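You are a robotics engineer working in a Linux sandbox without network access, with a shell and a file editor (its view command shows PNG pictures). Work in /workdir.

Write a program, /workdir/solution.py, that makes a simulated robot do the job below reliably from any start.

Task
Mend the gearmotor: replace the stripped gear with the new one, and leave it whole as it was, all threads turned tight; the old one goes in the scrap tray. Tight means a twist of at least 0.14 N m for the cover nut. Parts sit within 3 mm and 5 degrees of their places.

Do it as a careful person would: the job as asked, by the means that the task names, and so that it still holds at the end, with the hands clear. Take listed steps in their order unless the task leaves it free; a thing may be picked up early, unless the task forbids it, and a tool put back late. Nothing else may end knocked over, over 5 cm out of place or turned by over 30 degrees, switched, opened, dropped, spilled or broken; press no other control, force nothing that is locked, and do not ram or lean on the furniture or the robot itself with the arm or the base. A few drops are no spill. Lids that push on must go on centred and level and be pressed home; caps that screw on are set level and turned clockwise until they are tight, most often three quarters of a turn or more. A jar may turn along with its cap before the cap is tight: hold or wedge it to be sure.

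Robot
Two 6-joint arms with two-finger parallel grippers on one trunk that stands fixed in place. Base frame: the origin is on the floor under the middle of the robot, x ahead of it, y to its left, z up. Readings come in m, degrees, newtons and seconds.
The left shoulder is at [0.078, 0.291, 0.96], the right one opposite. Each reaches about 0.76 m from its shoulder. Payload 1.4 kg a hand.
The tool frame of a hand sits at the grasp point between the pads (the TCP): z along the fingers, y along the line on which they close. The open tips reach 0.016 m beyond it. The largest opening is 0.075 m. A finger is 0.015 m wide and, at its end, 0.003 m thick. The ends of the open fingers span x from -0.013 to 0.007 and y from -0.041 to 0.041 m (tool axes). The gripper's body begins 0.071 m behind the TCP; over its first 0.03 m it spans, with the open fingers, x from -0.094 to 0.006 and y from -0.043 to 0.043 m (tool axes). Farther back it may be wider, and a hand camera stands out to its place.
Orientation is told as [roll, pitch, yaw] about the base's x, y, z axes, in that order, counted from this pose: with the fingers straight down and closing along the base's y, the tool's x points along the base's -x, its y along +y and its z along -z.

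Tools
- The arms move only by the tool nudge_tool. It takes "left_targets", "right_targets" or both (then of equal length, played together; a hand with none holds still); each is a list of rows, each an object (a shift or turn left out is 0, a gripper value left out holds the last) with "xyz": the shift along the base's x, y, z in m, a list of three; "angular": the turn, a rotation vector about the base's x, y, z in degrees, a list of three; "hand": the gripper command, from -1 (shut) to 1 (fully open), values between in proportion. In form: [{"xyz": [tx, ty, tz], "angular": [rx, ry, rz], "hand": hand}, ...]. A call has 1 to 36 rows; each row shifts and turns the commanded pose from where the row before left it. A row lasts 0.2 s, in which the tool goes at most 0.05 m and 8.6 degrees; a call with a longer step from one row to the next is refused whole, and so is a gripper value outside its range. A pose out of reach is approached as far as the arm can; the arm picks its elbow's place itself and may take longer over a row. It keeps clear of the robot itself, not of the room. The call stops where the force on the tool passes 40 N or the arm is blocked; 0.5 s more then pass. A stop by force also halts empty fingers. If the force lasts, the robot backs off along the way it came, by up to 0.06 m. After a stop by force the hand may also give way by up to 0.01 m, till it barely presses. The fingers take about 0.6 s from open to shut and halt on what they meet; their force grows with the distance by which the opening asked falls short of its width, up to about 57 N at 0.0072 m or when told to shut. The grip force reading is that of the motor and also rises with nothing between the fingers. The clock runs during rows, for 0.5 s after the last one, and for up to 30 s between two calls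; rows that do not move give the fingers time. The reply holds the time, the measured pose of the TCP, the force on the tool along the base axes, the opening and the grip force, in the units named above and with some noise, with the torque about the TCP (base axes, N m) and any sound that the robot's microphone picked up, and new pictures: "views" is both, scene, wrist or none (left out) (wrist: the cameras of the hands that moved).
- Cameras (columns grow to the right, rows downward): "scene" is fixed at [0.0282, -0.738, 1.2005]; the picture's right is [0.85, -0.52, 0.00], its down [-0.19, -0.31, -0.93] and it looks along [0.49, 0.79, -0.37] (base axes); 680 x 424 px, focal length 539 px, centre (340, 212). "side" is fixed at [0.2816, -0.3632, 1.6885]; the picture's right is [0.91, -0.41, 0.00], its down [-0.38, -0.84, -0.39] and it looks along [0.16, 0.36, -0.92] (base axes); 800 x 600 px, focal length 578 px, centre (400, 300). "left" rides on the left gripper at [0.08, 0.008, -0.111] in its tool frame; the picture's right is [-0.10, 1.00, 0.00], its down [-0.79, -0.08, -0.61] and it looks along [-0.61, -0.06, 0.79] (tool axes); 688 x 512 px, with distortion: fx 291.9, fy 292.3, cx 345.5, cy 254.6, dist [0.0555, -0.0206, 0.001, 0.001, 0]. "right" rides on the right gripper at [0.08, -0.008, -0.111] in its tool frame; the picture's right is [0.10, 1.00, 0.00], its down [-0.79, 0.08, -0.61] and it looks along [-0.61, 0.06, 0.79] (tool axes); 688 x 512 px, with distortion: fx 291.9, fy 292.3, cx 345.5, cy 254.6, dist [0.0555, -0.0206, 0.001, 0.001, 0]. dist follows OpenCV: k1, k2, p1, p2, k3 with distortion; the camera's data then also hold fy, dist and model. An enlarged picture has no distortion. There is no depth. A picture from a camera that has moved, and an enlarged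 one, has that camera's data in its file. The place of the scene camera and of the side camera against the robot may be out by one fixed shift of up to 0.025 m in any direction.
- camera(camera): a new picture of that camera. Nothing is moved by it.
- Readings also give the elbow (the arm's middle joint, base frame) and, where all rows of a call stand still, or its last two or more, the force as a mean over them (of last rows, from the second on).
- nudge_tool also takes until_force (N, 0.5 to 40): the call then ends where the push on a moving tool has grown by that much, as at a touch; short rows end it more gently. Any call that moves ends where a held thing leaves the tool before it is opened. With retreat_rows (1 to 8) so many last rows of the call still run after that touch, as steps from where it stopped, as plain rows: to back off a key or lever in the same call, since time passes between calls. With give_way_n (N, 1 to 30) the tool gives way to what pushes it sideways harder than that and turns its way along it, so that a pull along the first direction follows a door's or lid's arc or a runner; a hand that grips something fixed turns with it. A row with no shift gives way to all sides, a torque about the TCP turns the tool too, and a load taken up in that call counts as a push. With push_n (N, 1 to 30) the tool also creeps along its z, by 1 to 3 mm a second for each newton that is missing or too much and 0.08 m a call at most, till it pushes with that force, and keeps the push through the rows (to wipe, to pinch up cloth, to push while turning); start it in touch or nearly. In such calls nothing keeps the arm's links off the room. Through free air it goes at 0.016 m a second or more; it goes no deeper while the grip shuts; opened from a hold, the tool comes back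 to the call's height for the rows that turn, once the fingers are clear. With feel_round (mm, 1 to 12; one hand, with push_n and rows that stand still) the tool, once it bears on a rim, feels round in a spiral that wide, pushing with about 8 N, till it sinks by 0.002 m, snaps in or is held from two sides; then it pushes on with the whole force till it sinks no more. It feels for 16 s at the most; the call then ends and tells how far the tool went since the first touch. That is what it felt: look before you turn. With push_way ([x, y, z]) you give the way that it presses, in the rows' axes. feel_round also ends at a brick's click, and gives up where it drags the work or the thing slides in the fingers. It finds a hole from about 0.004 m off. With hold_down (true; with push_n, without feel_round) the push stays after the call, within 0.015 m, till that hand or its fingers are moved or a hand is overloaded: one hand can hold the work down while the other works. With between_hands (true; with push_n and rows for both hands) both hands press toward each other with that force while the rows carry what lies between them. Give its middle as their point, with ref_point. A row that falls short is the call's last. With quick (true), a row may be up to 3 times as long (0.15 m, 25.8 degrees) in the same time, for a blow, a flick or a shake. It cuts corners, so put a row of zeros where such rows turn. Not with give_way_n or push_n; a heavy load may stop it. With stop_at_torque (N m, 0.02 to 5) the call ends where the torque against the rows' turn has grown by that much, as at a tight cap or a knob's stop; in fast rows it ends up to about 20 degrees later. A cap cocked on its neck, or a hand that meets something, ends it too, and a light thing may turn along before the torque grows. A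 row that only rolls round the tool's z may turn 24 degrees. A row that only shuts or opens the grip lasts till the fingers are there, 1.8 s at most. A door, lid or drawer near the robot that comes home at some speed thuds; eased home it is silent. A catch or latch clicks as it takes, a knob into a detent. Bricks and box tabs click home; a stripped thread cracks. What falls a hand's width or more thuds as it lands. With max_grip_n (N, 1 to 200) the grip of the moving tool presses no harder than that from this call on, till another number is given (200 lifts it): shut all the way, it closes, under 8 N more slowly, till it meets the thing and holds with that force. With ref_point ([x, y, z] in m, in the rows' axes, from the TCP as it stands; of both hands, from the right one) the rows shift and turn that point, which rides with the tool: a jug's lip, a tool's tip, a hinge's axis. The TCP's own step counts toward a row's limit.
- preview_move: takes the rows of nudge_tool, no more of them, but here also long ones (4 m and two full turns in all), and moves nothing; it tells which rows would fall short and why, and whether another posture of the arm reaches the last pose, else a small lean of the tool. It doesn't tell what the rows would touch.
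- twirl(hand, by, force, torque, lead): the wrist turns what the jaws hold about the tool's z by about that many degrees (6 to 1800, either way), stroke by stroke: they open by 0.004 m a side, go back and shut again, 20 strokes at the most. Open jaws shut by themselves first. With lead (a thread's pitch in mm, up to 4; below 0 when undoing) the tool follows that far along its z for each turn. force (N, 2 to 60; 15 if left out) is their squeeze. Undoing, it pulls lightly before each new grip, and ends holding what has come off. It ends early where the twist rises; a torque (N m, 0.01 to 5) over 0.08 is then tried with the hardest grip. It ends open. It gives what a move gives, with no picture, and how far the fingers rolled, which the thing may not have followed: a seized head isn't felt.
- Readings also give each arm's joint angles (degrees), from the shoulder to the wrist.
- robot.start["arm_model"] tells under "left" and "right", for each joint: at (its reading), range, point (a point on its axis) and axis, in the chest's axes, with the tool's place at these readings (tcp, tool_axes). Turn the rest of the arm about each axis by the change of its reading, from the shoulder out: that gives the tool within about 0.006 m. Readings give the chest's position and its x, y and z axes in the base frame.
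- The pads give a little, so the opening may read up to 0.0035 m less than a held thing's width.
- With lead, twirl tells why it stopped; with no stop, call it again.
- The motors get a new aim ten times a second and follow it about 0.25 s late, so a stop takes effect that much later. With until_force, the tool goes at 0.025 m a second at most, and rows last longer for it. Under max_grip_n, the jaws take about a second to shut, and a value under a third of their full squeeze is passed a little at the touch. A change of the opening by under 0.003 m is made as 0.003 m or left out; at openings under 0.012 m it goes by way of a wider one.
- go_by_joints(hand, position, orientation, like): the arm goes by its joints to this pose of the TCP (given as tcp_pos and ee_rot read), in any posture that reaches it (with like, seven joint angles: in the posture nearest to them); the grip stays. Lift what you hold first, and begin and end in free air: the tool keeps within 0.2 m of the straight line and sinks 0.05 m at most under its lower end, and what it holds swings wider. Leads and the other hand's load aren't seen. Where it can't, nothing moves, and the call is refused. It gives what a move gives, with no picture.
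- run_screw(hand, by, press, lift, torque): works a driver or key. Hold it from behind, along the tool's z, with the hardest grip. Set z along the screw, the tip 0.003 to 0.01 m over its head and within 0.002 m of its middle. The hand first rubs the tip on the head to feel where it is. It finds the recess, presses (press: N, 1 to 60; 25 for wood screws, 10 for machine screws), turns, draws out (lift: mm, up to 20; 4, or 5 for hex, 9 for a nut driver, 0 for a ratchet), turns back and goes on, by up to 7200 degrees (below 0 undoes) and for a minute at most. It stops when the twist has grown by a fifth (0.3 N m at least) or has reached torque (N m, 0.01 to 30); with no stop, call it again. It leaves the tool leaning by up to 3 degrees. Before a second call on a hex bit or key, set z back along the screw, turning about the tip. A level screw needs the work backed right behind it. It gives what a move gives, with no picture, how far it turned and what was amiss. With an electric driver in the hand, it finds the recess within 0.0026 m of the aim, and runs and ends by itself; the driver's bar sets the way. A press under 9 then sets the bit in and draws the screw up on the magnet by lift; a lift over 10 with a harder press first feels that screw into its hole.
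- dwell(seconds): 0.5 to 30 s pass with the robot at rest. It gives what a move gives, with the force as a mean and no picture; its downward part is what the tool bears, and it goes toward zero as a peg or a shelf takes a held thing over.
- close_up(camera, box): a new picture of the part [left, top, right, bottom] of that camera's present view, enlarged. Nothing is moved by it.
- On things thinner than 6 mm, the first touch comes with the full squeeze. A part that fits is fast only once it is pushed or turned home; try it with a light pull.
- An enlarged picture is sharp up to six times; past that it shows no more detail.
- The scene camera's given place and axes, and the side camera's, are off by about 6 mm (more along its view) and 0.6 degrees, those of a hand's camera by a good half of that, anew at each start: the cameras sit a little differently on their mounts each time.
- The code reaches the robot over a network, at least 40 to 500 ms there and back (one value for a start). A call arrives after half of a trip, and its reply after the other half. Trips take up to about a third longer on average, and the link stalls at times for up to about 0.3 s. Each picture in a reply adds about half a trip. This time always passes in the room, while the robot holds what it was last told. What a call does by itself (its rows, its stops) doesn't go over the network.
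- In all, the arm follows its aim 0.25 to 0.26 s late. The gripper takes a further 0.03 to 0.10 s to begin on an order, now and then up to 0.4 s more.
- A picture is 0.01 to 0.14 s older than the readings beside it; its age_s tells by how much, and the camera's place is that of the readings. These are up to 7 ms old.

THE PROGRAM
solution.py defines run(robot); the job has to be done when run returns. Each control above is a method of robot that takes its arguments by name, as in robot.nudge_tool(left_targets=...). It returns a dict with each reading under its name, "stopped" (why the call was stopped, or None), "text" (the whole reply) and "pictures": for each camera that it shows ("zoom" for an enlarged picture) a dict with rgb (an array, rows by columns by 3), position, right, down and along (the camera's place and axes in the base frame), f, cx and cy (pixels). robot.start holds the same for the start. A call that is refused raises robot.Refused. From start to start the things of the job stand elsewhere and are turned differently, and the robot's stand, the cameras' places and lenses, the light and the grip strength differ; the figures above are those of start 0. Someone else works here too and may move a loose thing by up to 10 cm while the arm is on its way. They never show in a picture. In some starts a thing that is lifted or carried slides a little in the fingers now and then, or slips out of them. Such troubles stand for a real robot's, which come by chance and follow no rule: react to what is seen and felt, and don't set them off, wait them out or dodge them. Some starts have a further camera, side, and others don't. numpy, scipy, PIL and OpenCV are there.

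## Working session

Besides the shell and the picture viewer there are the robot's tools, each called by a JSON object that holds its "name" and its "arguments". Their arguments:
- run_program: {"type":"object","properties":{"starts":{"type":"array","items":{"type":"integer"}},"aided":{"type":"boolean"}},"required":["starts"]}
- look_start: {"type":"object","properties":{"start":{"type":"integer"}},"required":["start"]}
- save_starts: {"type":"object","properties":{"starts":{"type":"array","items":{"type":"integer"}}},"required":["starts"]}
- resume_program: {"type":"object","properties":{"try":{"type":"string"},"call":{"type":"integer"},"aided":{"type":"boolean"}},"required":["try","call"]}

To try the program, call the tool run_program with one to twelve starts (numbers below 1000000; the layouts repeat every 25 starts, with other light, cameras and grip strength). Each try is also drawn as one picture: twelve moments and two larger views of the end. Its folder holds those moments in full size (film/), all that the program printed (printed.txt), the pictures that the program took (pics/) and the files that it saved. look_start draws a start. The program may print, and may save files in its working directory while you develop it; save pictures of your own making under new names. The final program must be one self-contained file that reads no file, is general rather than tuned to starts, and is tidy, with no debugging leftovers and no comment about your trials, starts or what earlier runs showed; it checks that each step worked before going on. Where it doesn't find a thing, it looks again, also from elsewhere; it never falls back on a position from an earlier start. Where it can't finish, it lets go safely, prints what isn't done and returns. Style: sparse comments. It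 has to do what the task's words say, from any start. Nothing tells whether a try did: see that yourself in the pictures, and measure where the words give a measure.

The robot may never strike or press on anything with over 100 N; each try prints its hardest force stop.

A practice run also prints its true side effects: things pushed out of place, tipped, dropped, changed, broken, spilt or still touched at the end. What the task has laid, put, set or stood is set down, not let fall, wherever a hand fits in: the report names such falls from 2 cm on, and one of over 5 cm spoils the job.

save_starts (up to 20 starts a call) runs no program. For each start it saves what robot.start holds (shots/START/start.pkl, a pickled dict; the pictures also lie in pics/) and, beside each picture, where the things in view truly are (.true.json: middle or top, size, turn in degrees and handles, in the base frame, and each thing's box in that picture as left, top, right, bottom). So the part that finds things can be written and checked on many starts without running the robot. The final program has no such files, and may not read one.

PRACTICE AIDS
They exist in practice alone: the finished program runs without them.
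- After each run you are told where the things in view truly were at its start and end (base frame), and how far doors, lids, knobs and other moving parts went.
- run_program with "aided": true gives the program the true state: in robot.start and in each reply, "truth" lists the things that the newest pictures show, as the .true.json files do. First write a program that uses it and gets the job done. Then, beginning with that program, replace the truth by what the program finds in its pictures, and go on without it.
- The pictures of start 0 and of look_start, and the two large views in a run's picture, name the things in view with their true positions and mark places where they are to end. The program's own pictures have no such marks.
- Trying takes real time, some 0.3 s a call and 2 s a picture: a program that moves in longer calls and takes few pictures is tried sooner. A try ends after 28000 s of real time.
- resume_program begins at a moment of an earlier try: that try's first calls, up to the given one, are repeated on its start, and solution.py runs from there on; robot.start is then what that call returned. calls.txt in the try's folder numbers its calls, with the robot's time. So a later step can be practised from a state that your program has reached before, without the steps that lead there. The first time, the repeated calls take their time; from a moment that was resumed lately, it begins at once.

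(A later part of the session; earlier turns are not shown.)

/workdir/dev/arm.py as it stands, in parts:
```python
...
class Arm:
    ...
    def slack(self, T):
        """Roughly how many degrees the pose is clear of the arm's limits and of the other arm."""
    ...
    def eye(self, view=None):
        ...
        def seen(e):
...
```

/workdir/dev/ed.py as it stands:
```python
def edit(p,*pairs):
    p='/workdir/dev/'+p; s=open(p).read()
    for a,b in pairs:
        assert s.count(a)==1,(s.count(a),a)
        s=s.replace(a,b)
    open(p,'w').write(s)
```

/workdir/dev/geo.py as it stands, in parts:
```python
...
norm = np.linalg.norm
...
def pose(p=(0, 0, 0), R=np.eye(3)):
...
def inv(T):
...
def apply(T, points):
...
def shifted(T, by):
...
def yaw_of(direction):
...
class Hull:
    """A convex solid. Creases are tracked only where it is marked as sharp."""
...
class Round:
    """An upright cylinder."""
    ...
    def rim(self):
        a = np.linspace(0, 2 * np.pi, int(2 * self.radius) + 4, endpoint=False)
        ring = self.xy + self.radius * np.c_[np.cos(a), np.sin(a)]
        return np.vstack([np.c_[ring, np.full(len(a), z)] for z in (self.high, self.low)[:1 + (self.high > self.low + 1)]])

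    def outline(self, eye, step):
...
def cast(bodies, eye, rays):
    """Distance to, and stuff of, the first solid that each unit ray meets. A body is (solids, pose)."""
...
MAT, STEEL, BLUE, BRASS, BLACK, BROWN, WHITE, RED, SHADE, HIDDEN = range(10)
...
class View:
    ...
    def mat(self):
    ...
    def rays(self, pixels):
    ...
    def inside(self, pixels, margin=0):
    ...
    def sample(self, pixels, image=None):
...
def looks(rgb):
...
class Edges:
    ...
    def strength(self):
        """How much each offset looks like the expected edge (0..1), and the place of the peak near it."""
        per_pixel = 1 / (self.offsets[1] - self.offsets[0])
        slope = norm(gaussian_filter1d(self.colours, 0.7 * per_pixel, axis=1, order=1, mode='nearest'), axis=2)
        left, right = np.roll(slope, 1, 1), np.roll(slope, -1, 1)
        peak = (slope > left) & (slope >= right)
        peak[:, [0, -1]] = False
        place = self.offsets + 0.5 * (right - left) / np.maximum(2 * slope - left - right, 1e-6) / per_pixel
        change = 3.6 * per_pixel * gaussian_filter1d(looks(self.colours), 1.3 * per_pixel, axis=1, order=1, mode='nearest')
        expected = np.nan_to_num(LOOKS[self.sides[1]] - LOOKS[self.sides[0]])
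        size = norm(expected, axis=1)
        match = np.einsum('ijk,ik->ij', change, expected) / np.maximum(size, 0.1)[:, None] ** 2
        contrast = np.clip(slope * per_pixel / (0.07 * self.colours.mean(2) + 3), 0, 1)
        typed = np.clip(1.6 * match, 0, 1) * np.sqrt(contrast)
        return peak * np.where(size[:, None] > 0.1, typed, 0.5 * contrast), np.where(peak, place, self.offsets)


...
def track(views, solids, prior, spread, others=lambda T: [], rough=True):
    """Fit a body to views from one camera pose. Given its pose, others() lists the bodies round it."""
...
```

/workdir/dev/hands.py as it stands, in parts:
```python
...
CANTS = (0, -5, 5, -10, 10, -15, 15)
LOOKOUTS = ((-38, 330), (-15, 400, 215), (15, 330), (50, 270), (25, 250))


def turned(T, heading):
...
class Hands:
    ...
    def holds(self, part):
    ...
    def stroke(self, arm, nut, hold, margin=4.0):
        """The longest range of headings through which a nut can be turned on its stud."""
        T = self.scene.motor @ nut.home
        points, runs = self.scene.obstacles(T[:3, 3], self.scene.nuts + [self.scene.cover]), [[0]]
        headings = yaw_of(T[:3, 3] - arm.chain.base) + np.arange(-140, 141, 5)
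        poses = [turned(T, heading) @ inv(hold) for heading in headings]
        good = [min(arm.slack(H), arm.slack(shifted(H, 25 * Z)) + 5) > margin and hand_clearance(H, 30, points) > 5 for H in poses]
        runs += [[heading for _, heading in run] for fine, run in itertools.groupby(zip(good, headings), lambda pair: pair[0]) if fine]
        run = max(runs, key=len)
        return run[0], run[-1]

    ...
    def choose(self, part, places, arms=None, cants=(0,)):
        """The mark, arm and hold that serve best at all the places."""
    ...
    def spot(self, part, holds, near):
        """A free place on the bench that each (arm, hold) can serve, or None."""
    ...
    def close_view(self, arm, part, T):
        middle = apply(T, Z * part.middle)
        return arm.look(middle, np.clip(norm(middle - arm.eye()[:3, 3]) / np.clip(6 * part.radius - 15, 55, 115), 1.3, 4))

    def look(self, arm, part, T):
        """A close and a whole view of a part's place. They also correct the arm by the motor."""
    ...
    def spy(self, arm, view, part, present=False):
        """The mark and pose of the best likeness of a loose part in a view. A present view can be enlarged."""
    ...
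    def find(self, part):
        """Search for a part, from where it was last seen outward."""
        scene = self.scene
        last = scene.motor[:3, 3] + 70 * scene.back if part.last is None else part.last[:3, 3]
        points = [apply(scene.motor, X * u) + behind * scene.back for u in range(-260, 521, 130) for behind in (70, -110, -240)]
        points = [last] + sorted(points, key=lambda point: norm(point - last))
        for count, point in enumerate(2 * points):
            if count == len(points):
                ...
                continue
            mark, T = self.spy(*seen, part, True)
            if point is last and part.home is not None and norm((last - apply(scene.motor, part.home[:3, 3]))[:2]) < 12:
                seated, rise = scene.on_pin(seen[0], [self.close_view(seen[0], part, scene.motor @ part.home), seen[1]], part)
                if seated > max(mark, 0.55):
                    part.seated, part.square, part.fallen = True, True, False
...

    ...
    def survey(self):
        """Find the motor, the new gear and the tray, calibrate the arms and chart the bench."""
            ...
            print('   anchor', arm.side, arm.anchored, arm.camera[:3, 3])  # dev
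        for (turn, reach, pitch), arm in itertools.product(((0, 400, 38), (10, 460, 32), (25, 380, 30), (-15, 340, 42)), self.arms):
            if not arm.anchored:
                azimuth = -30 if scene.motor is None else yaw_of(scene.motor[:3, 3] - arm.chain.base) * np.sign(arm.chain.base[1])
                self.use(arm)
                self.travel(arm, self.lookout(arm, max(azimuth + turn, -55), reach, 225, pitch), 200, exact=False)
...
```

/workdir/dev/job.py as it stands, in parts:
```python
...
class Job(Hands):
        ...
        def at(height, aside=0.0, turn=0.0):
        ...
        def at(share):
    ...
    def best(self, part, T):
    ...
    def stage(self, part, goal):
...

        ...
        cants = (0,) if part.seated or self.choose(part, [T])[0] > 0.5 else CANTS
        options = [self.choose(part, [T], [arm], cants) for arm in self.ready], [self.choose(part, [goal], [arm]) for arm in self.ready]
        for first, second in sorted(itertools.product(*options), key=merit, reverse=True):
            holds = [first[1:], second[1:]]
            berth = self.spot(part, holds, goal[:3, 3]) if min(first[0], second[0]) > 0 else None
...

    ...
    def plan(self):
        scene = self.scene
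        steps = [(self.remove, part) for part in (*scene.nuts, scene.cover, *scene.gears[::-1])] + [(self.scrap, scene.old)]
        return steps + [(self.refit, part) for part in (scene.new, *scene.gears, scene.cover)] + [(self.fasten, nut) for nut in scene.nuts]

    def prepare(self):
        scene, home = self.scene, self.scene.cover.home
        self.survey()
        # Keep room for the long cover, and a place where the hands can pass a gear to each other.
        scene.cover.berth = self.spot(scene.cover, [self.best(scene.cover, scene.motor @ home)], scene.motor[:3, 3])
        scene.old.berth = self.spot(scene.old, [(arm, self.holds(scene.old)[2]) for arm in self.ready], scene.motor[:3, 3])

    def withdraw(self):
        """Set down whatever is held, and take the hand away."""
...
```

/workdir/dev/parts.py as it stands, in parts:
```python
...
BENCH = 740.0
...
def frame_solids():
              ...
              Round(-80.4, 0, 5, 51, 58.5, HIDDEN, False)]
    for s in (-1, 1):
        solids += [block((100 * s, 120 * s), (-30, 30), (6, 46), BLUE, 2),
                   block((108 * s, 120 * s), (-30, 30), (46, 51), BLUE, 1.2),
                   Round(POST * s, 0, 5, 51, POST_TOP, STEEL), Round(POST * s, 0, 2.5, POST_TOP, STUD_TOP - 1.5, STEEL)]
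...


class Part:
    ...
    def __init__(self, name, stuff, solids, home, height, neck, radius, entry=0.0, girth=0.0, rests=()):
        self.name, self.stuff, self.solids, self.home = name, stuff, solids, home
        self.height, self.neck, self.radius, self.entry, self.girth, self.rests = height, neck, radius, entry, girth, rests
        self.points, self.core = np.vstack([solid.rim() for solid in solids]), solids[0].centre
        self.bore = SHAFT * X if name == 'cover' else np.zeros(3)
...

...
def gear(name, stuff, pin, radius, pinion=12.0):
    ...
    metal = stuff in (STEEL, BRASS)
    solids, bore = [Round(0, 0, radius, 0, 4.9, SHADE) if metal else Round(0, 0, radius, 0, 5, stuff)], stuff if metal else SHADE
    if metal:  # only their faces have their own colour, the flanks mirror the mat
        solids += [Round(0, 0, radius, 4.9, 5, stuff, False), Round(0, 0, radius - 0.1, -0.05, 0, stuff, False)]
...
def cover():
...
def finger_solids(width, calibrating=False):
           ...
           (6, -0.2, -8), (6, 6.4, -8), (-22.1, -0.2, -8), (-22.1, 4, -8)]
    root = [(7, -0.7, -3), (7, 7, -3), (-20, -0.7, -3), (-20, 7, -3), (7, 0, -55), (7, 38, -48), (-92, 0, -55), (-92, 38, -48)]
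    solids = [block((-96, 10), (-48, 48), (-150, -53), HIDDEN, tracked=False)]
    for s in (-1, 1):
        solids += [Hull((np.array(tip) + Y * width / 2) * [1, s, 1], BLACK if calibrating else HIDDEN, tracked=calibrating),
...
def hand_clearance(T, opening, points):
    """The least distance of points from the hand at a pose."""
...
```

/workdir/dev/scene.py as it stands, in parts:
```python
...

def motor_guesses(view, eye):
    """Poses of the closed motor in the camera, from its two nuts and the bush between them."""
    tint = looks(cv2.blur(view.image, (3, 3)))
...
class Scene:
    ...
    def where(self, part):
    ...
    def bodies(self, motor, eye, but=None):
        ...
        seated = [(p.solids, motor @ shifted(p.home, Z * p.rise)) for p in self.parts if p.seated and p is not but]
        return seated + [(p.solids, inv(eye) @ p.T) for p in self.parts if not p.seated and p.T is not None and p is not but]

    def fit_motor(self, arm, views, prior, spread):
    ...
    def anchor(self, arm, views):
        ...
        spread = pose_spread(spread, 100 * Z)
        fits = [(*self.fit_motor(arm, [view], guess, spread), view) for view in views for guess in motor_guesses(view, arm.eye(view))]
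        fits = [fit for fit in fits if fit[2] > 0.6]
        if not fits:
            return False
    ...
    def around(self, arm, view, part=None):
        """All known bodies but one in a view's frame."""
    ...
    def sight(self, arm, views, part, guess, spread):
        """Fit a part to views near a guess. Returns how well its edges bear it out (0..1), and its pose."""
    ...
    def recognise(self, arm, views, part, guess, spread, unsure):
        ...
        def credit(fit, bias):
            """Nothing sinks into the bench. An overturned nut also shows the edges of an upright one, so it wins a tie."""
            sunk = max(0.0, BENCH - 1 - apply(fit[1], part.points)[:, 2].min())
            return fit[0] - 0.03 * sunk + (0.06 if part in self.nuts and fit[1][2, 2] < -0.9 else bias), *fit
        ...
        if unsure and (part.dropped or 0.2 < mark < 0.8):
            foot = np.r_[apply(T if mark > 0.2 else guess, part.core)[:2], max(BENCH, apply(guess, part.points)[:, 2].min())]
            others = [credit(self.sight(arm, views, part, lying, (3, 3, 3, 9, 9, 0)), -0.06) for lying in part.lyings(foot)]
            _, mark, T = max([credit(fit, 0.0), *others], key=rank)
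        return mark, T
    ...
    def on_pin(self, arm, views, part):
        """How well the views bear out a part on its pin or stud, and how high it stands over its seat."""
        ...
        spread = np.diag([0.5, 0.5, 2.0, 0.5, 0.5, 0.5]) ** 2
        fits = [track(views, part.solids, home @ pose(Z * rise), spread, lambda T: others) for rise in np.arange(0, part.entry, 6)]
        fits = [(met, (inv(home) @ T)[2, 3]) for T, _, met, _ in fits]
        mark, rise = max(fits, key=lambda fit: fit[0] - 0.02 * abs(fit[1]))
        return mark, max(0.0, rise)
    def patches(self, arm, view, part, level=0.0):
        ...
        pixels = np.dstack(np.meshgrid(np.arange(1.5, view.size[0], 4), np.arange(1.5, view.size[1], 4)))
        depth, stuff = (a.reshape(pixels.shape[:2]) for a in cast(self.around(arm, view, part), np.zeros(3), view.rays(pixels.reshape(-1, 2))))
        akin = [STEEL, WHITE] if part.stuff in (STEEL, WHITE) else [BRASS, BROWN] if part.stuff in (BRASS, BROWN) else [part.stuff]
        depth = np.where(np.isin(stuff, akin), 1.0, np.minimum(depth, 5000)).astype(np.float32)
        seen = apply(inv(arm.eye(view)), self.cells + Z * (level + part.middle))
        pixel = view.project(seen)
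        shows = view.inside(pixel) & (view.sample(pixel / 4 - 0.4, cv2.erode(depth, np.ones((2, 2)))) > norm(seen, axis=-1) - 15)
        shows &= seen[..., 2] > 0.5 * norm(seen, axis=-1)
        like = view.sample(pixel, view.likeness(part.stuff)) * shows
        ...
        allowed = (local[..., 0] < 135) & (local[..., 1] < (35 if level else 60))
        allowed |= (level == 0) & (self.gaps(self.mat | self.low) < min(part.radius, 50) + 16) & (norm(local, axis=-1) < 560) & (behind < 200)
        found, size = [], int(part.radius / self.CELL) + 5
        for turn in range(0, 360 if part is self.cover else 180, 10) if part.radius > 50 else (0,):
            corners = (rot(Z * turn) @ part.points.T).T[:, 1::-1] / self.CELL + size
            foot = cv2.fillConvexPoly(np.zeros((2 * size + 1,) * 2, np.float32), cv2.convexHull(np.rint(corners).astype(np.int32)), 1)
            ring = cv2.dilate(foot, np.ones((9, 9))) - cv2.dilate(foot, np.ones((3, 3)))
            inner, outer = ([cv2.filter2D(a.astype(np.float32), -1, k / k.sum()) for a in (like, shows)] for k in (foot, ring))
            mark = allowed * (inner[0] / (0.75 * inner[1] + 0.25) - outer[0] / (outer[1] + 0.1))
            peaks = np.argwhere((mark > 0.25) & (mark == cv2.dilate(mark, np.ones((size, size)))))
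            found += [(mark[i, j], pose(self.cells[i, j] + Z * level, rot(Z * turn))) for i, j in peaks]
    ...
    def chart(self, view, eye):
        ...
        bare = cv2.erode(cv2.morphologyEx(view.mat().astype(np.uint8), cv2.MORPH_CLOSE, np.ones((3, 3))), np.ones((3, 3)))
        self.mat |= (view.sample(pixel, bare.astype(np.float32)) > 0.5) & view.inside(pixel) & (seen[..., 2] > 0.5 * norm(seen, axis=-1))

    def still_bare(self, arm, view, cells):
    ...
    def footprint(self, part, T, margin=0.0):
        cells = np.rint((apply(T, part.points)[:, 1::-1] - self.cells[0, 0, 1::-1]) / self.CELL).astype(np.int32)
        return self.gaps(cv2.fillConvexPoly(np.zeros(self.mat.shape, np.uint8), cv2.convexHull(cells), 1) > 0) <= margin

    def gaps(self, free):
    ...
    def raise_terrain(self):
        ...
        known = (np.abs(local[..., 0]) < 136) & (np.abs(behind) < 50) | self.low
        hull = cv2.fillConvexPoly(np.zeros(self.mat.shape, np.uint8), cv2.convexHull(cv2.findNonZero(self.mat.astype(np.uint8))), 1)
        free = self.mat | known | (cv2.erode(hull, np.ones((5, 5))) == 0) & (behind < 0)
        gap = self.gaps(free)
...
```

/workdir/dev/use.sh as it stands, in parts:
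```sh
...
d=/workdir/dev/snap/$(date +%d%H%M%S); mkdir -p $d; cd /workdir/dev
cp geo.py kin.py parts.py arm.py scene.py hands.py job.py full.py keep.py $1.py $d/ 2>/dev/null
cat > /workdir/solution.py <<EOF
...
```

```bash
cd /workdir/dev; cat > /tmp/wrap.py <<'EOF'
import sys; sys.path.insert(0,'/workdir/dev')
from ed import edit
edit('geo.py',
("""        return np.vstack([np.c_[ring, np.full(len(a), z)] for z in (self.high, self.low)[:1 + (self.high > self.low + 1)]])
""","""        levels = (self.high, self.low) if self.high > self.low + 1 else (self.high,)
        return np.vstack([np.c_[ring, np.full(len(a), z)] for z in levels])
"""),
("""        change = 3.6 * per_pixel * gaussian_filter1d(looks(self.colours), 1.3 * per_pixel, axis=1, order=1, mode='nearest')
""","""        tint = looks(self.colours)
        change = 3.6 * per_pixel * gaussian_filter1d(tint, 1.3 * per_pixel, axis=1, order=1, mode='nearest')
"""))
edit('parts.py',
("""        self.height, self.neck, self.radius, self.entry, self.girth, self.rests = height, neck, radius, entry, girth, rests
""","""        self.height, self.neck, self.radius, self.entry = height, neck, radius, entry
        self.girth, self.rests = girth, rests
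"""),
("""    solids, bore = [Round(0, 0, radius, 0, 4.9, SHADE) if metal else Round(0, 0, radius, 0, 5, stuff)], stuff if metal else SHADE
""","""    solids = [Round(0, 0, radius, 0, 4.9, SHADE) if metal else Round(0, 0, radius, 0, 5, stuff)]
    bore = stuff if metal else SHADE
"""),
("""    root = [(7, -0.7, -3), (7, 7, -3), (-20, -0.7, -3), (-20, 7, -3), (7, 0, -55), (7, 38, -48), (-92, 0, -55), (-92, 38, -48)]
""","""    root = [(7, -0.7, -3), (7, 7, -3), (-20, -0.7, -3), (-20, 7, -3),
            (7, 0, -55), (7, 38, -48), (-92, 0, -55), (-92, 38, -48)]
"""),
("""    for s in (-1, 1):
        solids += [Hull((np.array(tip) + Y * width / 2) * [1, s, 1], BLACK if calibrating else HIDDEN, tracked=calibrating),
""","""    stuff = BLACK if calibrating else HIDDEN
    for s in (-1, 1):
        solids += [Hull((np.array(tip) + Y * width / 2) * [1, s, 1], stuff, tracked=calibrating),
"""))
edit('scene.py',
("""        return seated + [(p.solids, inv(eye) @ p.T) for p in self.parts if not p.seated and p.T is not None and p is not but]
""","""        loose = [p for p in self.parts if not p.seated and p.T is not None and p is not but]
        return seated + [(p.solids, inv(eye) @ p.T) for p in loose]
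"""),
("""        fits = [(*self.fit_motor(arm, [view], guess, spread), view) for view in views for guess in motor_guesses(view, arm.eye(view))]
""","""        fits = [(*self.fit_motor(arm, [view], guess, spread), view)
                for view in views for guess in motor_guesses(view, arm.eye(view))]
"""),
('''            """Nothing sinks into the bench. An overturned nut also shows the edges of an upright one, so it wins a tie."""
''','''            """Nothing sinks into the bench. An overturned nut also has an upright one's edges, so it wins a tie."""
'''),
("""            foot = np.r_[apply(T if mark > 0.2 else guess, part.core)[:2], max(BENCH, apply(guess, part.points)[:, 2].min())]
            others = [credit(self.sight(arm, views, part, lying, (3, 3, 3, 9, 9, 0)), -0.06) for lying in part.lyings(foot)]
""","""            level = max(BENCH, apply(guess, part.points)[:, 2].min())
            lyings = part.lyings(np.r_[apply(T if mark > 0.2 else guess, part.core)[:2], level])
            others = [credit(self.sight(arm, views, part, lying, (3, 3, 3, 9, 9, 0)), -0.06) for lying in lyings]
"""),
("""        fits = [track(views, part.solids, home @ pose(Z * rise), spread, lambda T: others) for rise in np.arange(0, part.entry, 6)]
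""","""        fits = [track(views, part.solids, home @ pose(Z * rise), spread, lambda T: others)
                for rise in np.arange(0, part.entry, 6)]
"""),
("""        depth, stuff = (a.reshape(pixels.shape[:2]) for a in cast(self.around(arm, view, part), np.zeros(3), view.rays(pixels.reshape(-1, 2))))
        akin = [STEEL, WHITE] if part.stuff in (STEEL, WHITE) else [BRASS, BROWN] if part.stuff in (BRASS, BROWN) else [part.stuff]
        depth = np.where(np.isin(stuff, akin), 1.0, np.minimum(depth, 5000)).astype(np.float32)
""","""        depth, stuff = cast(self.around(arm, view, part), np.zeros(3), view.rays(pixels.reshape(-1, 2)))
        akin = next(kin for kin in ([STEEL, WHITE], [BRASS, BROWN], [part.stuff]) if part.stuff in kin)
        depth = np.where(np.isin(stuff, akin), 1.0, np.minimum(depth, 5000)).astype(np.float32)
        depth = cv2.erode(depth.reshape(pixels.shape[:2]), np.ones((2, 2)))
"""),
("""        shows = view.inside(pixel) & (view.sample(pixel / 4 - 0.4, cv2.erode(depth, np.ones((2, 2)))) > norm(seen, axis=-1) - 15)
""","""        shows = view.inside(pixel) & (view.sample(pixel / 4 - 0.4, depth) > norm(seen, axis=-1) - 15)
"""),
("""        allowed |= (level == 0) & (self.gaps(self.mat | self.low) < min(part.radius, 50) + 16) & (norm(local, axis=-1) < 560) & (behind < 200)
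""","""        charted = self.gaps(self.mat | self.low) < min(part.radius, 50) + 16
        allowed |= (level == 0) & charted & (norm(local, axis=-1) < 560) & (behind < 200)
"""),
("""            foot = cv2.fillConvexPoly(np.zeros((2 * size + 1,) * 2, np.float32), cv2.convexHull(np.rint(corners).astype(np.int32)), 1)
""","""            foot = filled((2 * size + 1,) * 2, corners).astype(np.float32)
"""),
("""            inner, outer = ([cv2.filter2D(a.astype(np.float32), -1, k / k.sum()) for a in (like, shows)] for k in (foot, ring))
""","""            inner, outer = ([cv2.filter2D(a.astype(np.float32), -1, k / k.sum()) for a in (like, shows)]
                            for k in (foot, ring))
"""),
("""        self.mat |= (view.sample(pixel, bare.astype(np.float32)) > 0.5) & view.inside(pixel) & (seen[..., 2] > 0.5 * norm(seen, axis=-1))
""","""        shows = view.inside(pixel) & (seen[..., 2] > 0.5 * norm(seen, axis=-1))
        self.mat |= shows & (view.sample(pixel, bare.astype(np.float32)) > 0.5)
"""),
("""        cells = np.rint((apply(T, part.points)[:, 1::-1] - self.cells[0, 0, 1::-1]) / self.CELL).astype(np.int32)
        return self.gaps(cv2.fillConvexPoly(np.zeros(self.mat.shape, np.uint8), cv2.convexHull(cells), 1) > 0) <= margin
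""","""        cells = (apply(T, part.points)[:, 1::-1] - self.cells[0, 0, 1::-1]) / self.CELL
        return self.gaps(filled(self.mat.shape, cells) > 0) <= margin
"""),
("""        hull = cv2.fillConvexPoly(np.zeros(self.mat.shape, np.uint8), cv2.convexHull(cv2.findNonZero(self.mat.astype(np.uint8))), 1)
""","""        hull = filled(self.mat.shape, cv2.findNonZero(self.mat.astype(np.uint8)))
"""),
("""def motor_guesses(view, eye):
""",'''def filled(shape, points):
    """A mask of the points' convex hull."""
    return cv2.fillConvexPoly(np.zeros(shape, np.uint8), cv2.convexHull(np.rint(points).astype(np.int32)), 1)


def motor_guesses(view, eye):
'''))
edit('hands.py',
("""        good = [min(arm.slack(H), arm.slack(shifted(H, 25 * Z)) + 5) > margin and hand_clearance(H, 30, points) > 5 for H in poses]
        runs += [[heading for _, heading in run] for fine, run in itertools.groupby(zip(good, headings), lambda pair: pair[0]) if fine]
""","""        good = [min(arm.slack(H), arm.slack(shifted(H, 25 * Z)) + 5) > margin and hand_clearance(H, 30, points) > 5
                for H in poses]
        runs += [[heading for _, heading in run] for fine, run in itertools.groupby(zip(good, headings), rank) if fine]
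"""),
("""        points = [apply(scene.motor, X * u) + behind * scene.back for u in range(-260, 521, 130) for behind in (70, -110, -240)]
""","""        points = [apply(scene.motor, X * u) + behind * scene.back
                  for u in range(-260, 521, 130) for behind in (70, -110, -240)]
"""),
("""            mark, T = self.spy(*seen, part, True)
""","""            arm, view = seen
            mark, T = self.spy(arm, view, part, True)
"""),
("""                seated, rise = scene.on_pin(seen[0], [self.close_view(seen[0], part, scene.motor @ part.home), seen[1]], part)
""","""                seated, rise = scene.on_pin(arm, [self.close_view(arm, part, scene.motor @ part.home), view], part)
"""),
("""        for (turn, reach, pitch), arm in itertools.product(((0, 400, 38), (10, 460, 32), (25, 380, 30), (-15, 340, 42)), self.arms):
            if not arm.anchored:
                azimuth = -30 if scene.motor is None else yaw_of(scene.motor[:3, 3] - arm.chain.base) * np.sign(arm.chain.base[1])
""","""        for (turn, reach, pitch), arm in itertools.product(FAR_LOOKOUTS, self.arms):
            if not arm.anchored:
                base = arm.chain.base
                azimuth = -30 if scene.motor is None else yaw_of(scene.motor[:3, 3] - base) * np.sign(base[1])
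"""),
("""LOOKOUTS = ((-38, 330), (-15, 400, 215), (15, 330), (50, 270), (25, 250))
""","""LOOKOUTS = ((-38, 330), (-15, 400, 215), (15, 330), (50, 270), (25, 250))
FAR_LOOKOUTS = ((0, 400, 38), (10, 460, 32), (25, 380, 30), (-15, 340, 42))
"""))
edit('job.py',
("""        options = [self.choose(part, [T], [arm], cants) for arm in self.ready], [self.choose(part, [goal], [arm]) for arm in self.ready]
        for first, second in sorted(itertools.product(*options), key=merit, reverse=True):
""","""        here = [self.choose(part, [T], [arm], cants) for arm in self.ready]
        there = [self.choose(part, [goal], [arm]) for arm in self.ready]
        for first, second in sorted(itertools.product(here, there), key=merit, reverse=True):
"""),
("""        steps = [(self.remove, part) for part in (*scene.nuts, scene.cover, *scene.gears[::-1])] + [(self.scrap, scene.old)]
        return steps + [(self.refit, part) for part in (scene.new, *scene.gears, scene.cover)] + [(self.fasten, nut) for nut in scene.nuts]
""","""        return ([(self.remove, part) for part in (*scene.nuts, scene.cover, *scene.gears[::-1])]
                + [(self.scrap, scene.old)]
                + [(self.refit, part) for part in (scene.new, *scene.gears, scene.cover)]
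                + [(self.fasten, nut) for nut in scene.nuts])
"""),
("""        scene, home = self.scene, self.scene.cover.home
        self.survey()
        # Keep room for the long cover, and a place where the hands can pass a gear to each other.
        scene.cover.berth = self.spot(scene.cover, [self.best(scene.cover, scene.motor @ home)], scene.motor[:3, 3])
        scene.old.berth = self.spot(scene.old, [(arm, self.holds(scene.old)[2]) for arm in self.ready], scene.motor[:3, 3])
""","""        self.survey()
        motor, lid, old = self.scene.motor, self.scene.cover, self.scene.old
        # Keep room for the long cover, and a place where the hands can pass a gear to each other.
        lid.berth = self.spot(lid, [self.best(lid, motor @ lid.home)], motor[:3, 3])
        old.berth = self.spot(old, [(arm, self.holds(old)[2]) for arm in self.ready], motor[:3, 3])
"""))
EOF
python /tmp/wrap.py; for f in geo kin parts arm scene hands job; do awk -v f=$f 'length>120 && !/# dev$/ {print f":"FNR":"length": "$0}' $f.py; done
```

```text
geo:100:122:                                for i, near in enumerate(hull.neighbors) for k, j in enumerate(near) if face[i] < face[j]])
scene:210:122:         bare = cv2.erode(cv2.morphologyEx(view.mat().astype(np.uint8), cv2.MORPH_CLOSE, np.ones((3, 3))), np.ones((3, 3)))
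hands:147:122:         return arm.look(middle, np.clip(norm(middle - arm.eye()[:3, 3]) / np.clip(6 * part.radius - 15, 55, 115), 1.3, 4))
job:89:122:         return [at(share) for share in np.interp(0.3 * time + 0.35 * (1 - np.cos(np.pi * time)), rows / rows[-1], shares)]
```

```bash
cd /workdir/dev; cat > /tmp/wrap2.py <<'EOF'
import sys; sys.path.insert(0,'/workdir/dev')
from ed import edit
edit('geo.py',
("""                               for i, near in enumerate(hull.neighbors) for k, j in enumerate(near) if face[i] < face[j]])
""","""                               for i, near in enumerate(hull.neighbors)
                               for k, j in enumerate(near) if face[i] < face[j]])
"""))
edit('scene.py',
("""        bare = cv2.erode(cv2.morphologyEx(view.mat().astype(np.uint8), cv2.MORPH_CLOSE, np.ones((3, 3))), np.ones((3, 3)))
""","""        kernel = np.ones((3, 3))
        bare = cv2.erode(cv2.morphologyEx(view.mat().astype(np.uint8), cv2.MORPH_CLOSE, kernel), kernel)
"""))
edit('hands.py',
("""        middle = apply(T, Z * part.middle)
        return arm.look(middle, np.clip(norm(middle - arm.eye()[:3, 3]) / np.clip(6 * part.radius - 15, 55, 115), 1.3, 4))
""","""        middle, field = apply(T, Z * part.middle), np.clip(6 * part.radius - 15, 55, 115)
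        return arm.look(middle, np.clip(norm(middle - arm.eye()[:3, 3]) / field, 1.3, 4))
"""))
edit('job.py',
("""        return [at(share) for share in np.interp(0.3 * time + 0.35 * (1 - np.cos(np.pi * time)), rows / rows[-1], shares)]
""","""        eased = 0.3 * time + 0.35 * (1 - np.cos(np.pi * time))
        return [at(share) for share in np.interp(eased, rows / rows[-1], shares)]
"""))
EOF
python /tmp/wrap2.py; cd /workdir; python dev/build.py; python dev/lint.py solution.py | grep -v "unused local"; awk 'length>120' solution.py | wc -l; grep -n "print(" solution.py; grep -n "open(\|pickle\|truth'\]\|\.npy" solution.py | grep -v "arm.open\|def open"; python -c "import solution"; cp solution.py dev/old/solution_v10.py
```

```text
1804 lines
undefined set()
unused globals {'run'}
unused methods set()
unread attrs set()
unknown attrs {'CELL', 'DOUBT'}
long lines []
dev []
0
1019:    def footprint(self, part, T, margin=0.0):
1161:                    taken = taken | scene.footprint(other, T)
1311:        self.scene.low |= self.scene.footprint(part, T, 8)
1421:            if scene.still_bare(arm, self.hover(arm, T), scene.footprint(part, T, 8)):
1764:                print(f'Trouble: {trouble}.')
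1800:        print(f'Stopped: {trouble}. Not done:', ', '.join(f'{step.__name__} the {part.name}' for step, part in todo))
1804:        print(f'The hand is not clear: {trouble}.')
```

{"name": "run_program", "arguments": {"starts": [216,218,219,220,222,223,224,227,230,231,234,238]}}

```text
start 216: the program ran to its end; ended at 1201 s after 587 calls; force stops 0; side effects: none; picture: runs/040_start216/film.png
truly, at the start (base frame, m): new gear middle [0.472, -0.338, 0.751], turned 100.0 degrees; black gear middle [0.51, -0.211, 0.807], turned -135.0 degrees; blue gear middle [0.491, -0.23, 0.814], turned -135.0 degrees; gold gear middle [0.472, -0.249, 0.821], turned -135.0 degrees; output gear middle [0.452, -0.269, 0.839], turned -135.0 degrees; gear cover plate middle [0.488, -0.233, 0.841], turned -135.0 degrees; cover nut middle [0.557, -0.164, 0.845], turned -135.0 degrees; cover nut middle [0.419, -0.302, 0.845], turned -135.0 degrees; stripped gear middle [0.528, -0.193, 0.8], turned -135.0 degrees; scrap tray top [0.219, -0.502, 0.744], turned -135.0 degrees; scrap tray middle [0.219, -0.502, 0.757], turned -135.0 degrees; leaflet middle [0.649, -0.478, 0.873], turned -149.0 degrees
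truly, at the end (base frame, m): new gear middle [0.528, -0.193, 0.8], turned 178.0 degrees; black gear middle [0.51, -0.211, 0.807], turned 151.0 degrees; blue gear middle [0.491, -0.23, 0.814], turned -139.0 degrees; gold gear middle [0.472, -0.249, 0.821], turned -141.0 degrees; output gear middle [0.452, -0.269, 0.839], turned -135.0 degrees; gear cover plate middle [0.488, -0.233, 0.841], turned -135.0 degrees; cover nut middle [0.557, -0.164, 0.845], turned -42.0 degrees; cover nut middle [0.419, -0.302, 0.845], turned -75.0 degrees; stripped gear middle [0.222, -0.503, 0.751], turned 108.0 degrees; scrap tray top [0.219, -0.502, 0.744], turned -135.0 degrees; scrap tray middle [0.219, -0.502, 0.757], turned -135.0 degrees; leaflet middle [0.649, -0.478, 0.873], turned -149.0 degrees

start 218: the program ran to its end; ended at 1115 s after 625 calls; force stops 0; side effects: none; picture: runs/040_start218/film.png
truly, at the start (base frame, m): new gear middle [0.563, 0.166, 0.753], turned -88.0 degrees; black gear middle [0.51, 0.161, 0.807], turned -90.0 degrees; blue gear middle [0.51, 0.135, 0.814], turned -90.0 degrees; gold gear middle [0.51, 0.108, 0.821], turned -90.0 degrees; output gear middle [0.51, 0.079, 0.839], turned -90.0 degrees; gear cover plate middle [0.51, 0.13, 0.841], turned -90.0 degrees; cover nut middle [0.51, 0.228, 0.845], turned -90.0 degrees; cover nut middle [0.51, 0.032, 0.845], turned -90.0 degrees; stripped gear middle [0.51, 0.187, 0.8], turned -90.0 degrees; scrap tray top [0.51, -0.25, 0.744], turned -90.0 degrees; scrap tray middle [0.51, -0.25, 0.757], turned -90.0 degrees
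truly, at the end (base frame, m): new gear middle [0.51, 0.187, 0.8], turned -148.0 degrees; black gear middle [0.51, 0.161, 0.807], turned -87.0 degrees; blue gear middle [0.51, 0.135, 0.814], turned -76.0 degrees; gold gear middle [0.51, 0.107, 0.821], turned -83.0 degrees; output gear middle [0.51, 0.079, 0.839], turned -90.0 degrees; gear cover plate middle [0.509, 0.13, 0.841], turned -90.0 degrees; cover nut middle [0.51, 0.228, 0.845], turned -37.0 degrees; cover nut middle [0.51, 0.032, 0.845], turned -78.0 degrees; stripped gear middle [0.508, -0.248, 0.751], turned -24.0 degrees; scrap tray top [0.51, -0.25, 0.744], turned -90.0 degrees; scrap tray middle [0.51, -0.25, 0.757], turned -90.0 degrees
Trouble: the new gear is not where it was.

start 219: the program ran to its end; ended at 1129 s after 616 calls; force stops 0; side effects: none; picture: runs/040_start219/film.png
truly, at the start (base frame, m): new gear middle [0.436, 0.145, 0.747], turned -44.0 degrees; black gear middle [0.51, 0.161, 0.807], turned -90.0 degrees; blue gear middle [0.51, 0.135, 0.814], turned -90.0 degrees; gold gear middle [0.51, 0.108, 0.821], turned -90.0 degrees; output gear middle [0.51, 0.079, 0.839], turned -90.0 degrees; gear cover plate middle [0.51, 0.13, 0.841], turned -90.0 degrees; cover nut middle [0.51, 0.228, 0.845], turned -90.0 degrees; cover nut middle [0.51, 0.032, 0.845], turned -90.0 degrees; stripped gear middle [0.51, 0.187, 0.8], turned -90.0 degrees; scrap tray top [0.551, -0.093, 0.744], turned -51.0 degrees; scrap tray middle [0.551, -0.093, 0.757], turned -51.0 degrees
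truly, at the end (base frame, m): new gear middle [0.51, 0.187, 0.8], turned -14.0 degrees; black gear middle [0.51, 0.161, 0.807], turned -87.0 degrees; blue gear middle [0.51, 0.135, 0.814], turned -87.0 degrees; gold gear middle [0.51, 0.108, 0.821], turned -17.0 degrees; output gear middle [0.51, 0.079, 0.839], turned -90.0 degrees; gear cover plate middle [0.51, 0.129, 0.841], turned -90.0 degrees; cover nut middle [0.51, 0.228, 0.845], turned -155.0 degrees; cover nut middle [0.51, 0.032, 0.845], turned -113.0 degrees; stripped gear middle [0.548, -0.089, 0.751], turned -56.0 degrees; scrap tray top [0.551, -0.093, 0.744], turned -51.0 degrees
Trouble: stopped in row 6 (left hand): the held thing left the tool; the commanded pose is now the measured one.

start 220: the program ran to its end; ended at 1113 s after 576 calls; force stops 0; side effects: none; picture: runs/040_start220/film.png
truly, at the start (base frame, m): new gear middle [0.387, -0.011, 0.747], turned -34.0 degrees; black gear middle [0.41, 0.211, 0.807], turned -90.0 degrees; blue gear middle [0.41, 0.185, 0.814], turned -90.0 degrees; gold gear middle [0.41, 0.158, 0.821], turned -90.0 degrees; output gear middle [0.41, 0.129, 0.839], turned -90.0 degrees; gear cover plate middle [0.41, 0.18, 0.841], turned -90.0 degrees; cover nut middle [0.41, 0.278, 0.845], turned -90.0 degrees; cover nut middle [0.41, 0.082, 0.845], turned -90.0 degrees; stripped gear middle [0.41, 0.237, 0.8], turned -90.0 degrees; scrap tray top [0.41, -0.2, 0.744], turned -90.0 degrees; scrap tray middle [0.41, -0.2, 0.757], turned -90.0 degrees; leaflet middle [0.66, 0.161, 0.873], turned -99.0 degrees
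truly, at the end (base frame, m): new gear middle [0.41, 0.237, 0.8], turned -93.0 degrees; black gear middle [0.41, 0.211, 0.807], turned -84.0 degrees; blue gear middle [0.41, 0.185, 0.814], turned 12.0 degrees; gold gear middle [0.41, 0.157, 0.821], turned -83.0 degrees; output gear middle [0.41, 0.129, 0.839], turned -90.0 degrees; gear cover plate middle [0.41, 0.18, 0.841], turned -90.0 degrees; cover nut middle [0.41, 0.278, 0.845], turned -68.0 degrees; cover nut middle [0.41, 0.082, 0.845], turned 17.0 degrees; stripped gear middle [0.41, -0.197, 0.751], turned -22.0 degrees; scrap tray top [0.41, -0.2, 0.744], turned -90.0 degrees; scrap tray middle [0.41, -0.2, 0.757], turned -90.0 degrees

start 222: the program ran to its end; ended at 1206 s after 603 calls; force stops 0; side effects: none; picture: runs/040_start222/film.png
truly, at the start (base frame, m): new gear middle [0.404, 0.129, 0.747], turned -34.0 degrees; black gear middle [0.51, 0.161, 0.807], turned -90.0 degrees; blue gear middle [0.51, 0.135, 0.814], turned -90.0 degrees; gold gear middle [0.51, 0.108, 0.821], turned -90.0 degrees; output gear middle [0.51, 0.079, 0.839], turned -90.0 degrees; gear cover plate middle [0.51, 0.13, 0.841], turned -90.0 degrees; cover nut middle [0.51, 0.228, 0.845], turned -90.0 degrees; cover nut middle [0.51, 0.032, 0.845], turned -90.0 degrees; stripped gear middle [0.51, 0.187, 0.8], turned -90.0 degrees; scrap tray top [0.51, -0.25, 0.744], turned -90.0 degrees; scrap tray middle [0.51, -0.25, 0.757], turned -90.0 degrees
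truly, at the end (base frame, m): new gear middle [0.51, 0.187, 0.8], turned -93.0 degrees; black gear middle [0.51, 0.161, 0.807], turned -25.0 degrees; blue gear middle [0.51, 0.135, 0.814], turned -140.0 degrees; gold gear middle [0.51, 0.108, 0.821], turned -25.0 degrees; output gear middle [0.51, 0.079, 0.839], turned -110.0 degrees; gear cover plate middle [0.51, 0.13, 0.841], turned -90.0 degrees; cover nut middle [0.51, 0.228, 0.845], turned -104.0 degrees; cover nut middle [0.51, 0.032, 0.845], turned -73.0 degrees; stripped gear middle [0.508, -0.248, 0.751], turned -24.0 degrees; scrap tray top [0.51, -0.25, 0.744], turned -90.0 degrees; scrap tray middle [0.51, -0.25, 0.757], turned -90.0 degrees
Trouble: the output gear is not where it was.

start 223: the program ran to its end; ended at 1210 s after 639 calls; force stops 0; side effects: none; picture: runs/040_start223/film.png
truly, at the start (base frame, m): new gear middle [0.45, -0.101, 0.752], turned 2.0 degrees; black gear middle [0.51, 0.061, 0.807], turned -90.0 degrees; blue gear middle [0.51, 0.035, 0.814], turned -90.0 degrees; gold gear middle [0.51, 0.008, 0.821], turned -90.0 degrees; output gear middle [0.51, -0.021, 0.839], turned -90.0 degrees; gear cover plate middle [0.51, 0.03, 0.841], turned -90.0 degrees; cover nut middle [0.51, 0.128, 0.845], turned -90.0 degrees; cover nut middle [0.51, -0.068, 0.845], turned -90.0 degrees; stripped gear middle [0.51, 0.087, 0.8], turned -90.0 degrees; scrap tray top [0.51, -0.35, 0.744], turned -90.0 degrees; scrap tray middle [0.51, -0.35, 0.757], turned -90.0 degrees
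truly, at the end (base frame, m): new gear middle [0.51, 0.087, 0.8], turned -29.0 degrees; black gear middle [0.51, 0.061, 0.807], turned -72.0 degrees; blue gear middle [0.51, 0.035, 0.814], turned -46.0 degrees; gold gear middle [0.51, 0.008, 0.821], turned -96.0 degrees; output gear middle [0.51, -0.021, 0.839], turned -89.0 degrees; gear cover plate middle [0.51, 0.031, 0.841], turned -90.0 degrees; cover nut middle [0.51, 0.128, 0.845], turned -49.0 degrees; cover nut middle [0.51, -0.068, 0.845], turned -78.0 degrees; stripped gear middle [0.513, -0.354, 0.751], turned -111.0 degrees; scrap tray top [0.51, -0.35, 0.744], turned -90.0 degrees; scrap tray middle [0.51, -0.35, 0.757], turned -90.0 degrees
Trouble: the black gear is not where it was.
Trouble: stopped in row 8 (right hand): the held thing left the tool; the commanded pose is now the measured one.

start 224: the program ran to its end; ended at 1142 s after 583 calls; force stops 0; side effects: none; picture: runs/040_start224/film.png
truly, at the start (base frame, m): new gear middle [0.304, -0.209, 0.747], turned 14.0 degrees; black gear middle [0.46, 0.111, 0.807], turned -90.0 degrees; blue gear middle [0.46, 0.085, 0.814], turned -90.0 degrees; gold gear middle [0.46, 0.058, 0.821], turned -90.0 degrees; output gear middle [0.46, 0.029, 0.839], turned -90.0 degrees; gear cover plate middle [0.46, 0.08, 0.841], turned -90.0 degrees; cover nut middle [0.46, 0.178, 0.845], turned -90.0 degrees; cover nut middle [0.46, -0.018, 0.845], turned -90.0 degrees; stripped gear middle [0.46, 0.137, 0.8], turned -90.0 degrees; scrap tray top [0.46, -0.3, 0.744], turned -90.0 degrees; scrap tray middle [0.46, -0.3, 0.757], turned -90.0 degrees; leaflet middle [0.63, 0.113, 0.873], turned -90.0 degrees
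truly, at the end (base frame, m): new gear middle [0.46, 0.137, 0.8], turned -109.0 degrees; black gear middle [0.46, 0.111, 0.807], turned -84.0 degrees; blue gear middle [0.46, 0.085, 0.814], turned -84.0 degrees; gold gear middle [0.46, 0.058, 0.821], turned -95.0 degrees; output gear middle [0.46, 0.029, 0.839], turned -90.0 degrees; gear cover plate middle [0.46, 0.081, 0.841], turned -90.0 degrees; cover nut middle [0.46, 0.178, 0.845], turned -70.0 degrees; cover nut middle [0.46, -0.018, 0.845], turned -59.0 degrees; stripped gear middle [0.469, -0.304, 0.751], turned -106.0 degrees; scrap tray top [0.46, -0.3, 0.744], turned -90.0 degrees; scrap tray middle [0.46, -0.3, 0.757], turned -90.0 degrees
Trouble: the new gear has shifted in the fingers.
Trouble: the blue gear is not where it was.

start 227: the program ran to its end; ended at 1175 s after 613 calls; force stops 0; side effects: none; picture: runs/040_start227/film.png
truly, at the start (base frame, m): new gear middle [0.344, -0.148, 0.75], turned -134.0 degrees; black gear middle [0.41, 0.161, 0.807], turned -90.0 degrees; blue gear middle [0.41, 0.135, 0.814], turned -90.0 degrees; gold gear middle [0.41, 0.108, 0.821], turned -90.0 degrees; output gear middle [0.41, 0.079, 0.839], turned -90.0 degrees; gear cover plate middle [0.41, 0.13, 0.841], turned -90.0 degrees; cover nut middle [0.41, 0.228, 0.845], turned -90.0 degrees; cover nut middle [0.41, 0.032, 0.845], turned -90.0 degrees; stripped gear middle [0.41, 0.187, 0.8], turned -90.0 degrees; scrap tray top [0.41, -0.25, 0.744], turned -90.0 degrees; scrap tray middle [0.41, -0.25, 0.757], turned -90.0 degrees; leaflet middle [0.7, 0.147, 0.873], turned -107.0 degrees
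truly, at the end (base frame, m): new gear middle [0.41, 0.187, 0.8], turned -83.0 degrees; black gear middle [0.41, 0.161, 0.807], turned -86.0 degrees; blue gear middle [0.41, 0.135, 0.814], turned -97.0 degrees; gold gear middle [0.41, 0.108, 0.821], turned -83.0 degrees; output gear middle [0.41, 0.079, 0.839], turned -90.0 degrees; gear cover plate middle [0.41, 0.13, 0.841], turned -90.0 degrees; cover nut middle [0.41, 0.228, 0.845], turned -20.0 degrees; cover nut middle [0.41, 0.032, 0.845], turned -67.0 degrees; stripped gear middle [0.407, -0.25, 0.751], turned -24.0 degrees; scrap tray top [0.41, -0.25, 0.744], turned -90.0 degrees; scrap tray middle [0.41, -0.25, 0.757], turned -90.0 degrees
Trouble: the new gear lies otherwise than it seemed.
Trouble: stopped in row 7 (left hand): the held thing left the tool; the commanded pose is now the measured one.
Trouble: stopped in row 8 (left hand): the held thing left the tool; the commanded pose is now the measured one.

start 230: the program ran to its end; ended at 1080 s after 560 calls; force stops 0; side effects: none; picture: runs/040_start230/film.png
truly, at the start (base frame, m): new gear middle [0.554, -0.043, 0.747], turned -126.0 degrees; black gear middle [0.46, 0.061, 0.807], turned -90.0 degrees; blue gear middle [0.46, 0.035, 0.814], turned -90.0 degrees; gold gear middle [0.46, 0.008, 0.821], turned -90.0 degrees; output gear middle [0.46, -0.021, 0.839], turned -90.0 degrees; gear cover plate middle [0.46, 0.03, 0.841], turned -90.0 degrees; cover nut middle [0.46, 0.128, 0.845], turned -90.0 degrees; cover nut middle [0.46, -0.068, 0.845], turned -90.0 degrees; stripped gear middle [0.46, 0.087, 0.8], turned -90.0 degrees; scrap tray top [0.438, -0.286, 0.744], turned -153.0 degrees;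 scrap tray middle [0.438, -0.286, 0.757], turned -153.0 degrees
truly, at the end (base frame, m): new gear middle [0.46, 0.087, 0.8], turned -147.0 degrees; black gear middle [0.46, 0.061, 0.807], turned -23.0 degrees; blue gear middle [0.46, 0.035, 0.814], turned -96.0 degrees; gold gear middle [0.46, 0.008, 0.821], turned -85.0 degrees; output gear middle [0.46, -0.021, 0.839], turned -90.0 degrees; gear cover plate middle [0.46, 0.029, 0.841], turned -90.0 degrees; cover nut middle [0.46, 0.128, 0.845], turned -2.0 degrees; cover nut middle [0.46, -0.068, 0.845], turned -166.0 degrees; stripped gear middle [0.446, -0.284, 0.751], turned -82.0 degrees; scrap tray top [0.438, -0.286, 0.744], turned -153.0 degrees; scrap tray middle [0.438, -0.286, 0.757], turned -153.0 degrees
Trouble: stopped in row 7 (right hand): the held thing left the tool; the commanded pose is now the measured one.

start 231: the program ran to its end; ended at 1020 s after 569 calls; force stops 0; side effects: none; picture: runs/040_start231/film.png
truly, at the start (base frame, m): new gear middle [0.582, 0.218, 0.747], turned -110.0 degrees; black gear middle [0.51, 0.261, 0.807], turned -90.0 degrees; blue gear middle [0.51, 0.235, 0.814], turned -90.0 degrees; gold gear middle [0.51, 0.208, 0.821], turned -90.0 degrees; output gear middle [0.51, 0.179, 0.839], turned -90.0 degrees; gear cover plate middle [0.51, 0.23, 0.841], turned -90.0 degrees; cover nut middle [0.51, 0.328, 0.845], turned -90.0 degrees; cover nut middle [0.51, 0.132, 0.845], turned -90.0 degrees; stripped gear middle [0.51, 0.287, 0.8], turned -90.0 degrees; scrap tray top [0.51, -0.15, 0.744], turned -90.0 degrees; scrap tray middle [0.51, -0.15, 0.757], turned -90.0 degrees
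truly, at the end (base frame, m): new gear middle [0.51, 0.287, 0.8], turned -155.0 degrees; black gear middle [0.51, 0.261, 0.807], turned -56.0 degrees; blue gear middle [0.51, 0.235, 0.814], turned -86.0 degrees; gold gear middle [0.51, 0.207, 0.821], turned -85.0 degrees; output gear middle [0.51, 0.179, 0.839], turned -89.0 degrees; gear cover plate middle [0.51, 0.23, 0.841], turned -90.0 degrees; cover nut middle [0.51, 0.328, 0.845], turned -152.0 degrees; cover nut middle [0.51, 0.132, 0.845], turned -88.0 degrees; stripped gear middle [0.51, -0.158, 0.751], turned -44.0 degrees; scrap tray top [0.51, -0.15, 0.744], turned -90.0 degrees; scrap tray middle [0.51, -0.15, 0.757], turned -90.0 degrees

start 234: the program ran to its end; ended at 1007 s after 567 calls; force stops 0; side effects: none; picture: runs/040_start234/film.png
truly, at the start (base frame, m): new gear middle [0.54, 0.04, 0.747], turned -20.0 degrees; black gear middle [0.46, 0.161, 0.807], turned -90.0 degrees; blue gear middle [0.46, 0.135, 0.814], turned -90.0 degrees; gold gear middle [0.46, 0.108, 0.821], turned -90.0 degrees; output gear middle [0.46, 0.079, 0.839], turned -90.0 degrees; gear cover plate middle [0.46, 0.13, 0.841], turned -90.0 degrees; cover nut middle [0.46, 0.228, 0.845], turned -90.0 degrees; cover nut middle [0.46, 0.032, 0.845], turned -90.0 degrees; stripped gear middle [0.46, 0.187, 0.8], turned -90.0 degrees; scrap tray top [0.46, -0.25, 0.744], turned -90.0 degrees; scrap tray middle [0.46, -0.25, 0.757], turned -90.0 degrees
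truly, at the end (base frame, m): new gear middle [0.46, 0.187, 0.8], turned -20.0 degrees; black gear middle [0.46, 0.161, 0.807], turned -83.0 degrees; blue gear middle [0.46, 0.135, 0.814], turned -96.0 degrees; gold gear middle [0.46, 0.108, 0.821], turned -95.0 degrees; output gear middle [0.46, 0.079, 0.839], turned -90.0 degrees; gear cover plate middle [0.46, 0.131, 0.841], turned -90.0 degrees; cover nut middle [0.46, 0.228, 0.845], turned -41.0 degrees; cover nut middle [0.46, 0.032, 0.845], turned -49.0 degrees; stripped gear middle [0.457, -0.249, 0.751], turned -24.0 degrees; scrap tray top [0.46, -0.25, 0.744], turned -90.0 degrees; scrap tray middle [0.46, -0.25, 0.757], turned -90.0 degrees

start 238: the program ran to its end; ended at 1070 s after 566 calls; force stops 0; side effects: none; picture: runs/040_start238/film.png
truly, at the start (base frame, m): new gear middle [0.368, -0.083, 0.751], turned -112.0 degrees; black gear middle [0.46, 0.161, 0.807], turned -90.0 degrees; blue gear middle [0.46, 0.135, 0.814], turned -90.0 degrees; gold gear middle [0.46, 0.108, 0.821], turned -90.0 degrees; output gear middle [0.46, 0.079, 0.839], turned -90.0 degrees; gear cover plate middle [0.46, 0.13, 0.841], turned -90.0 degrees; cover nut middle [0.46, 0.228, 0.845], turned -90.0 degrees; cover nut middle [0.46, 0.032, 0.845], turned -90.0 degrees; stripped gear middle [0.46, 0.187, 0.8], turned -90.0 degrees; scrap tray top [0.46, -0.25, 0.744], turned -90.0 degrees; scrap tray middle [0.46, -0.25, 0.757], turned -90.0 degrees; leaflet middle [0.659, 0.149, 0.873], turned -80.0 degrees
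truly, at the end (base frame, m): new gear middle [0.46, 0.187, 0.8], turned -156.0 degrees; black gear middle [0.46, 0.161, 0.807], turned -88.0 degrees; blue gear middle [0.46, 0.135, 0.814], turned -92.0 degrees; gold gear middle [0.46, 0.108, 0.821], turned -97.0 degrees; output gear middle [0.46, 0.079, 0.839], turned 0.0 degrees; gear cover plate middle [0.461, 0.131, 0.841], turned -90.0 degrees; cover nut middle [0.46, 0.228, 0.845], turned -73.0 degrees; cover nut middle [0.46, 0.032, 0.845], turned -167.0 degrees; stripped gear middle [0.461, -0.25, 0.751], turned -26.0 degrees; scrap tray top [0.46, -0.25, 0.744], turned -90.0 degrees; scrap tray middle [0.46, -0.25, 0.757], turned -90.0 degrees
```

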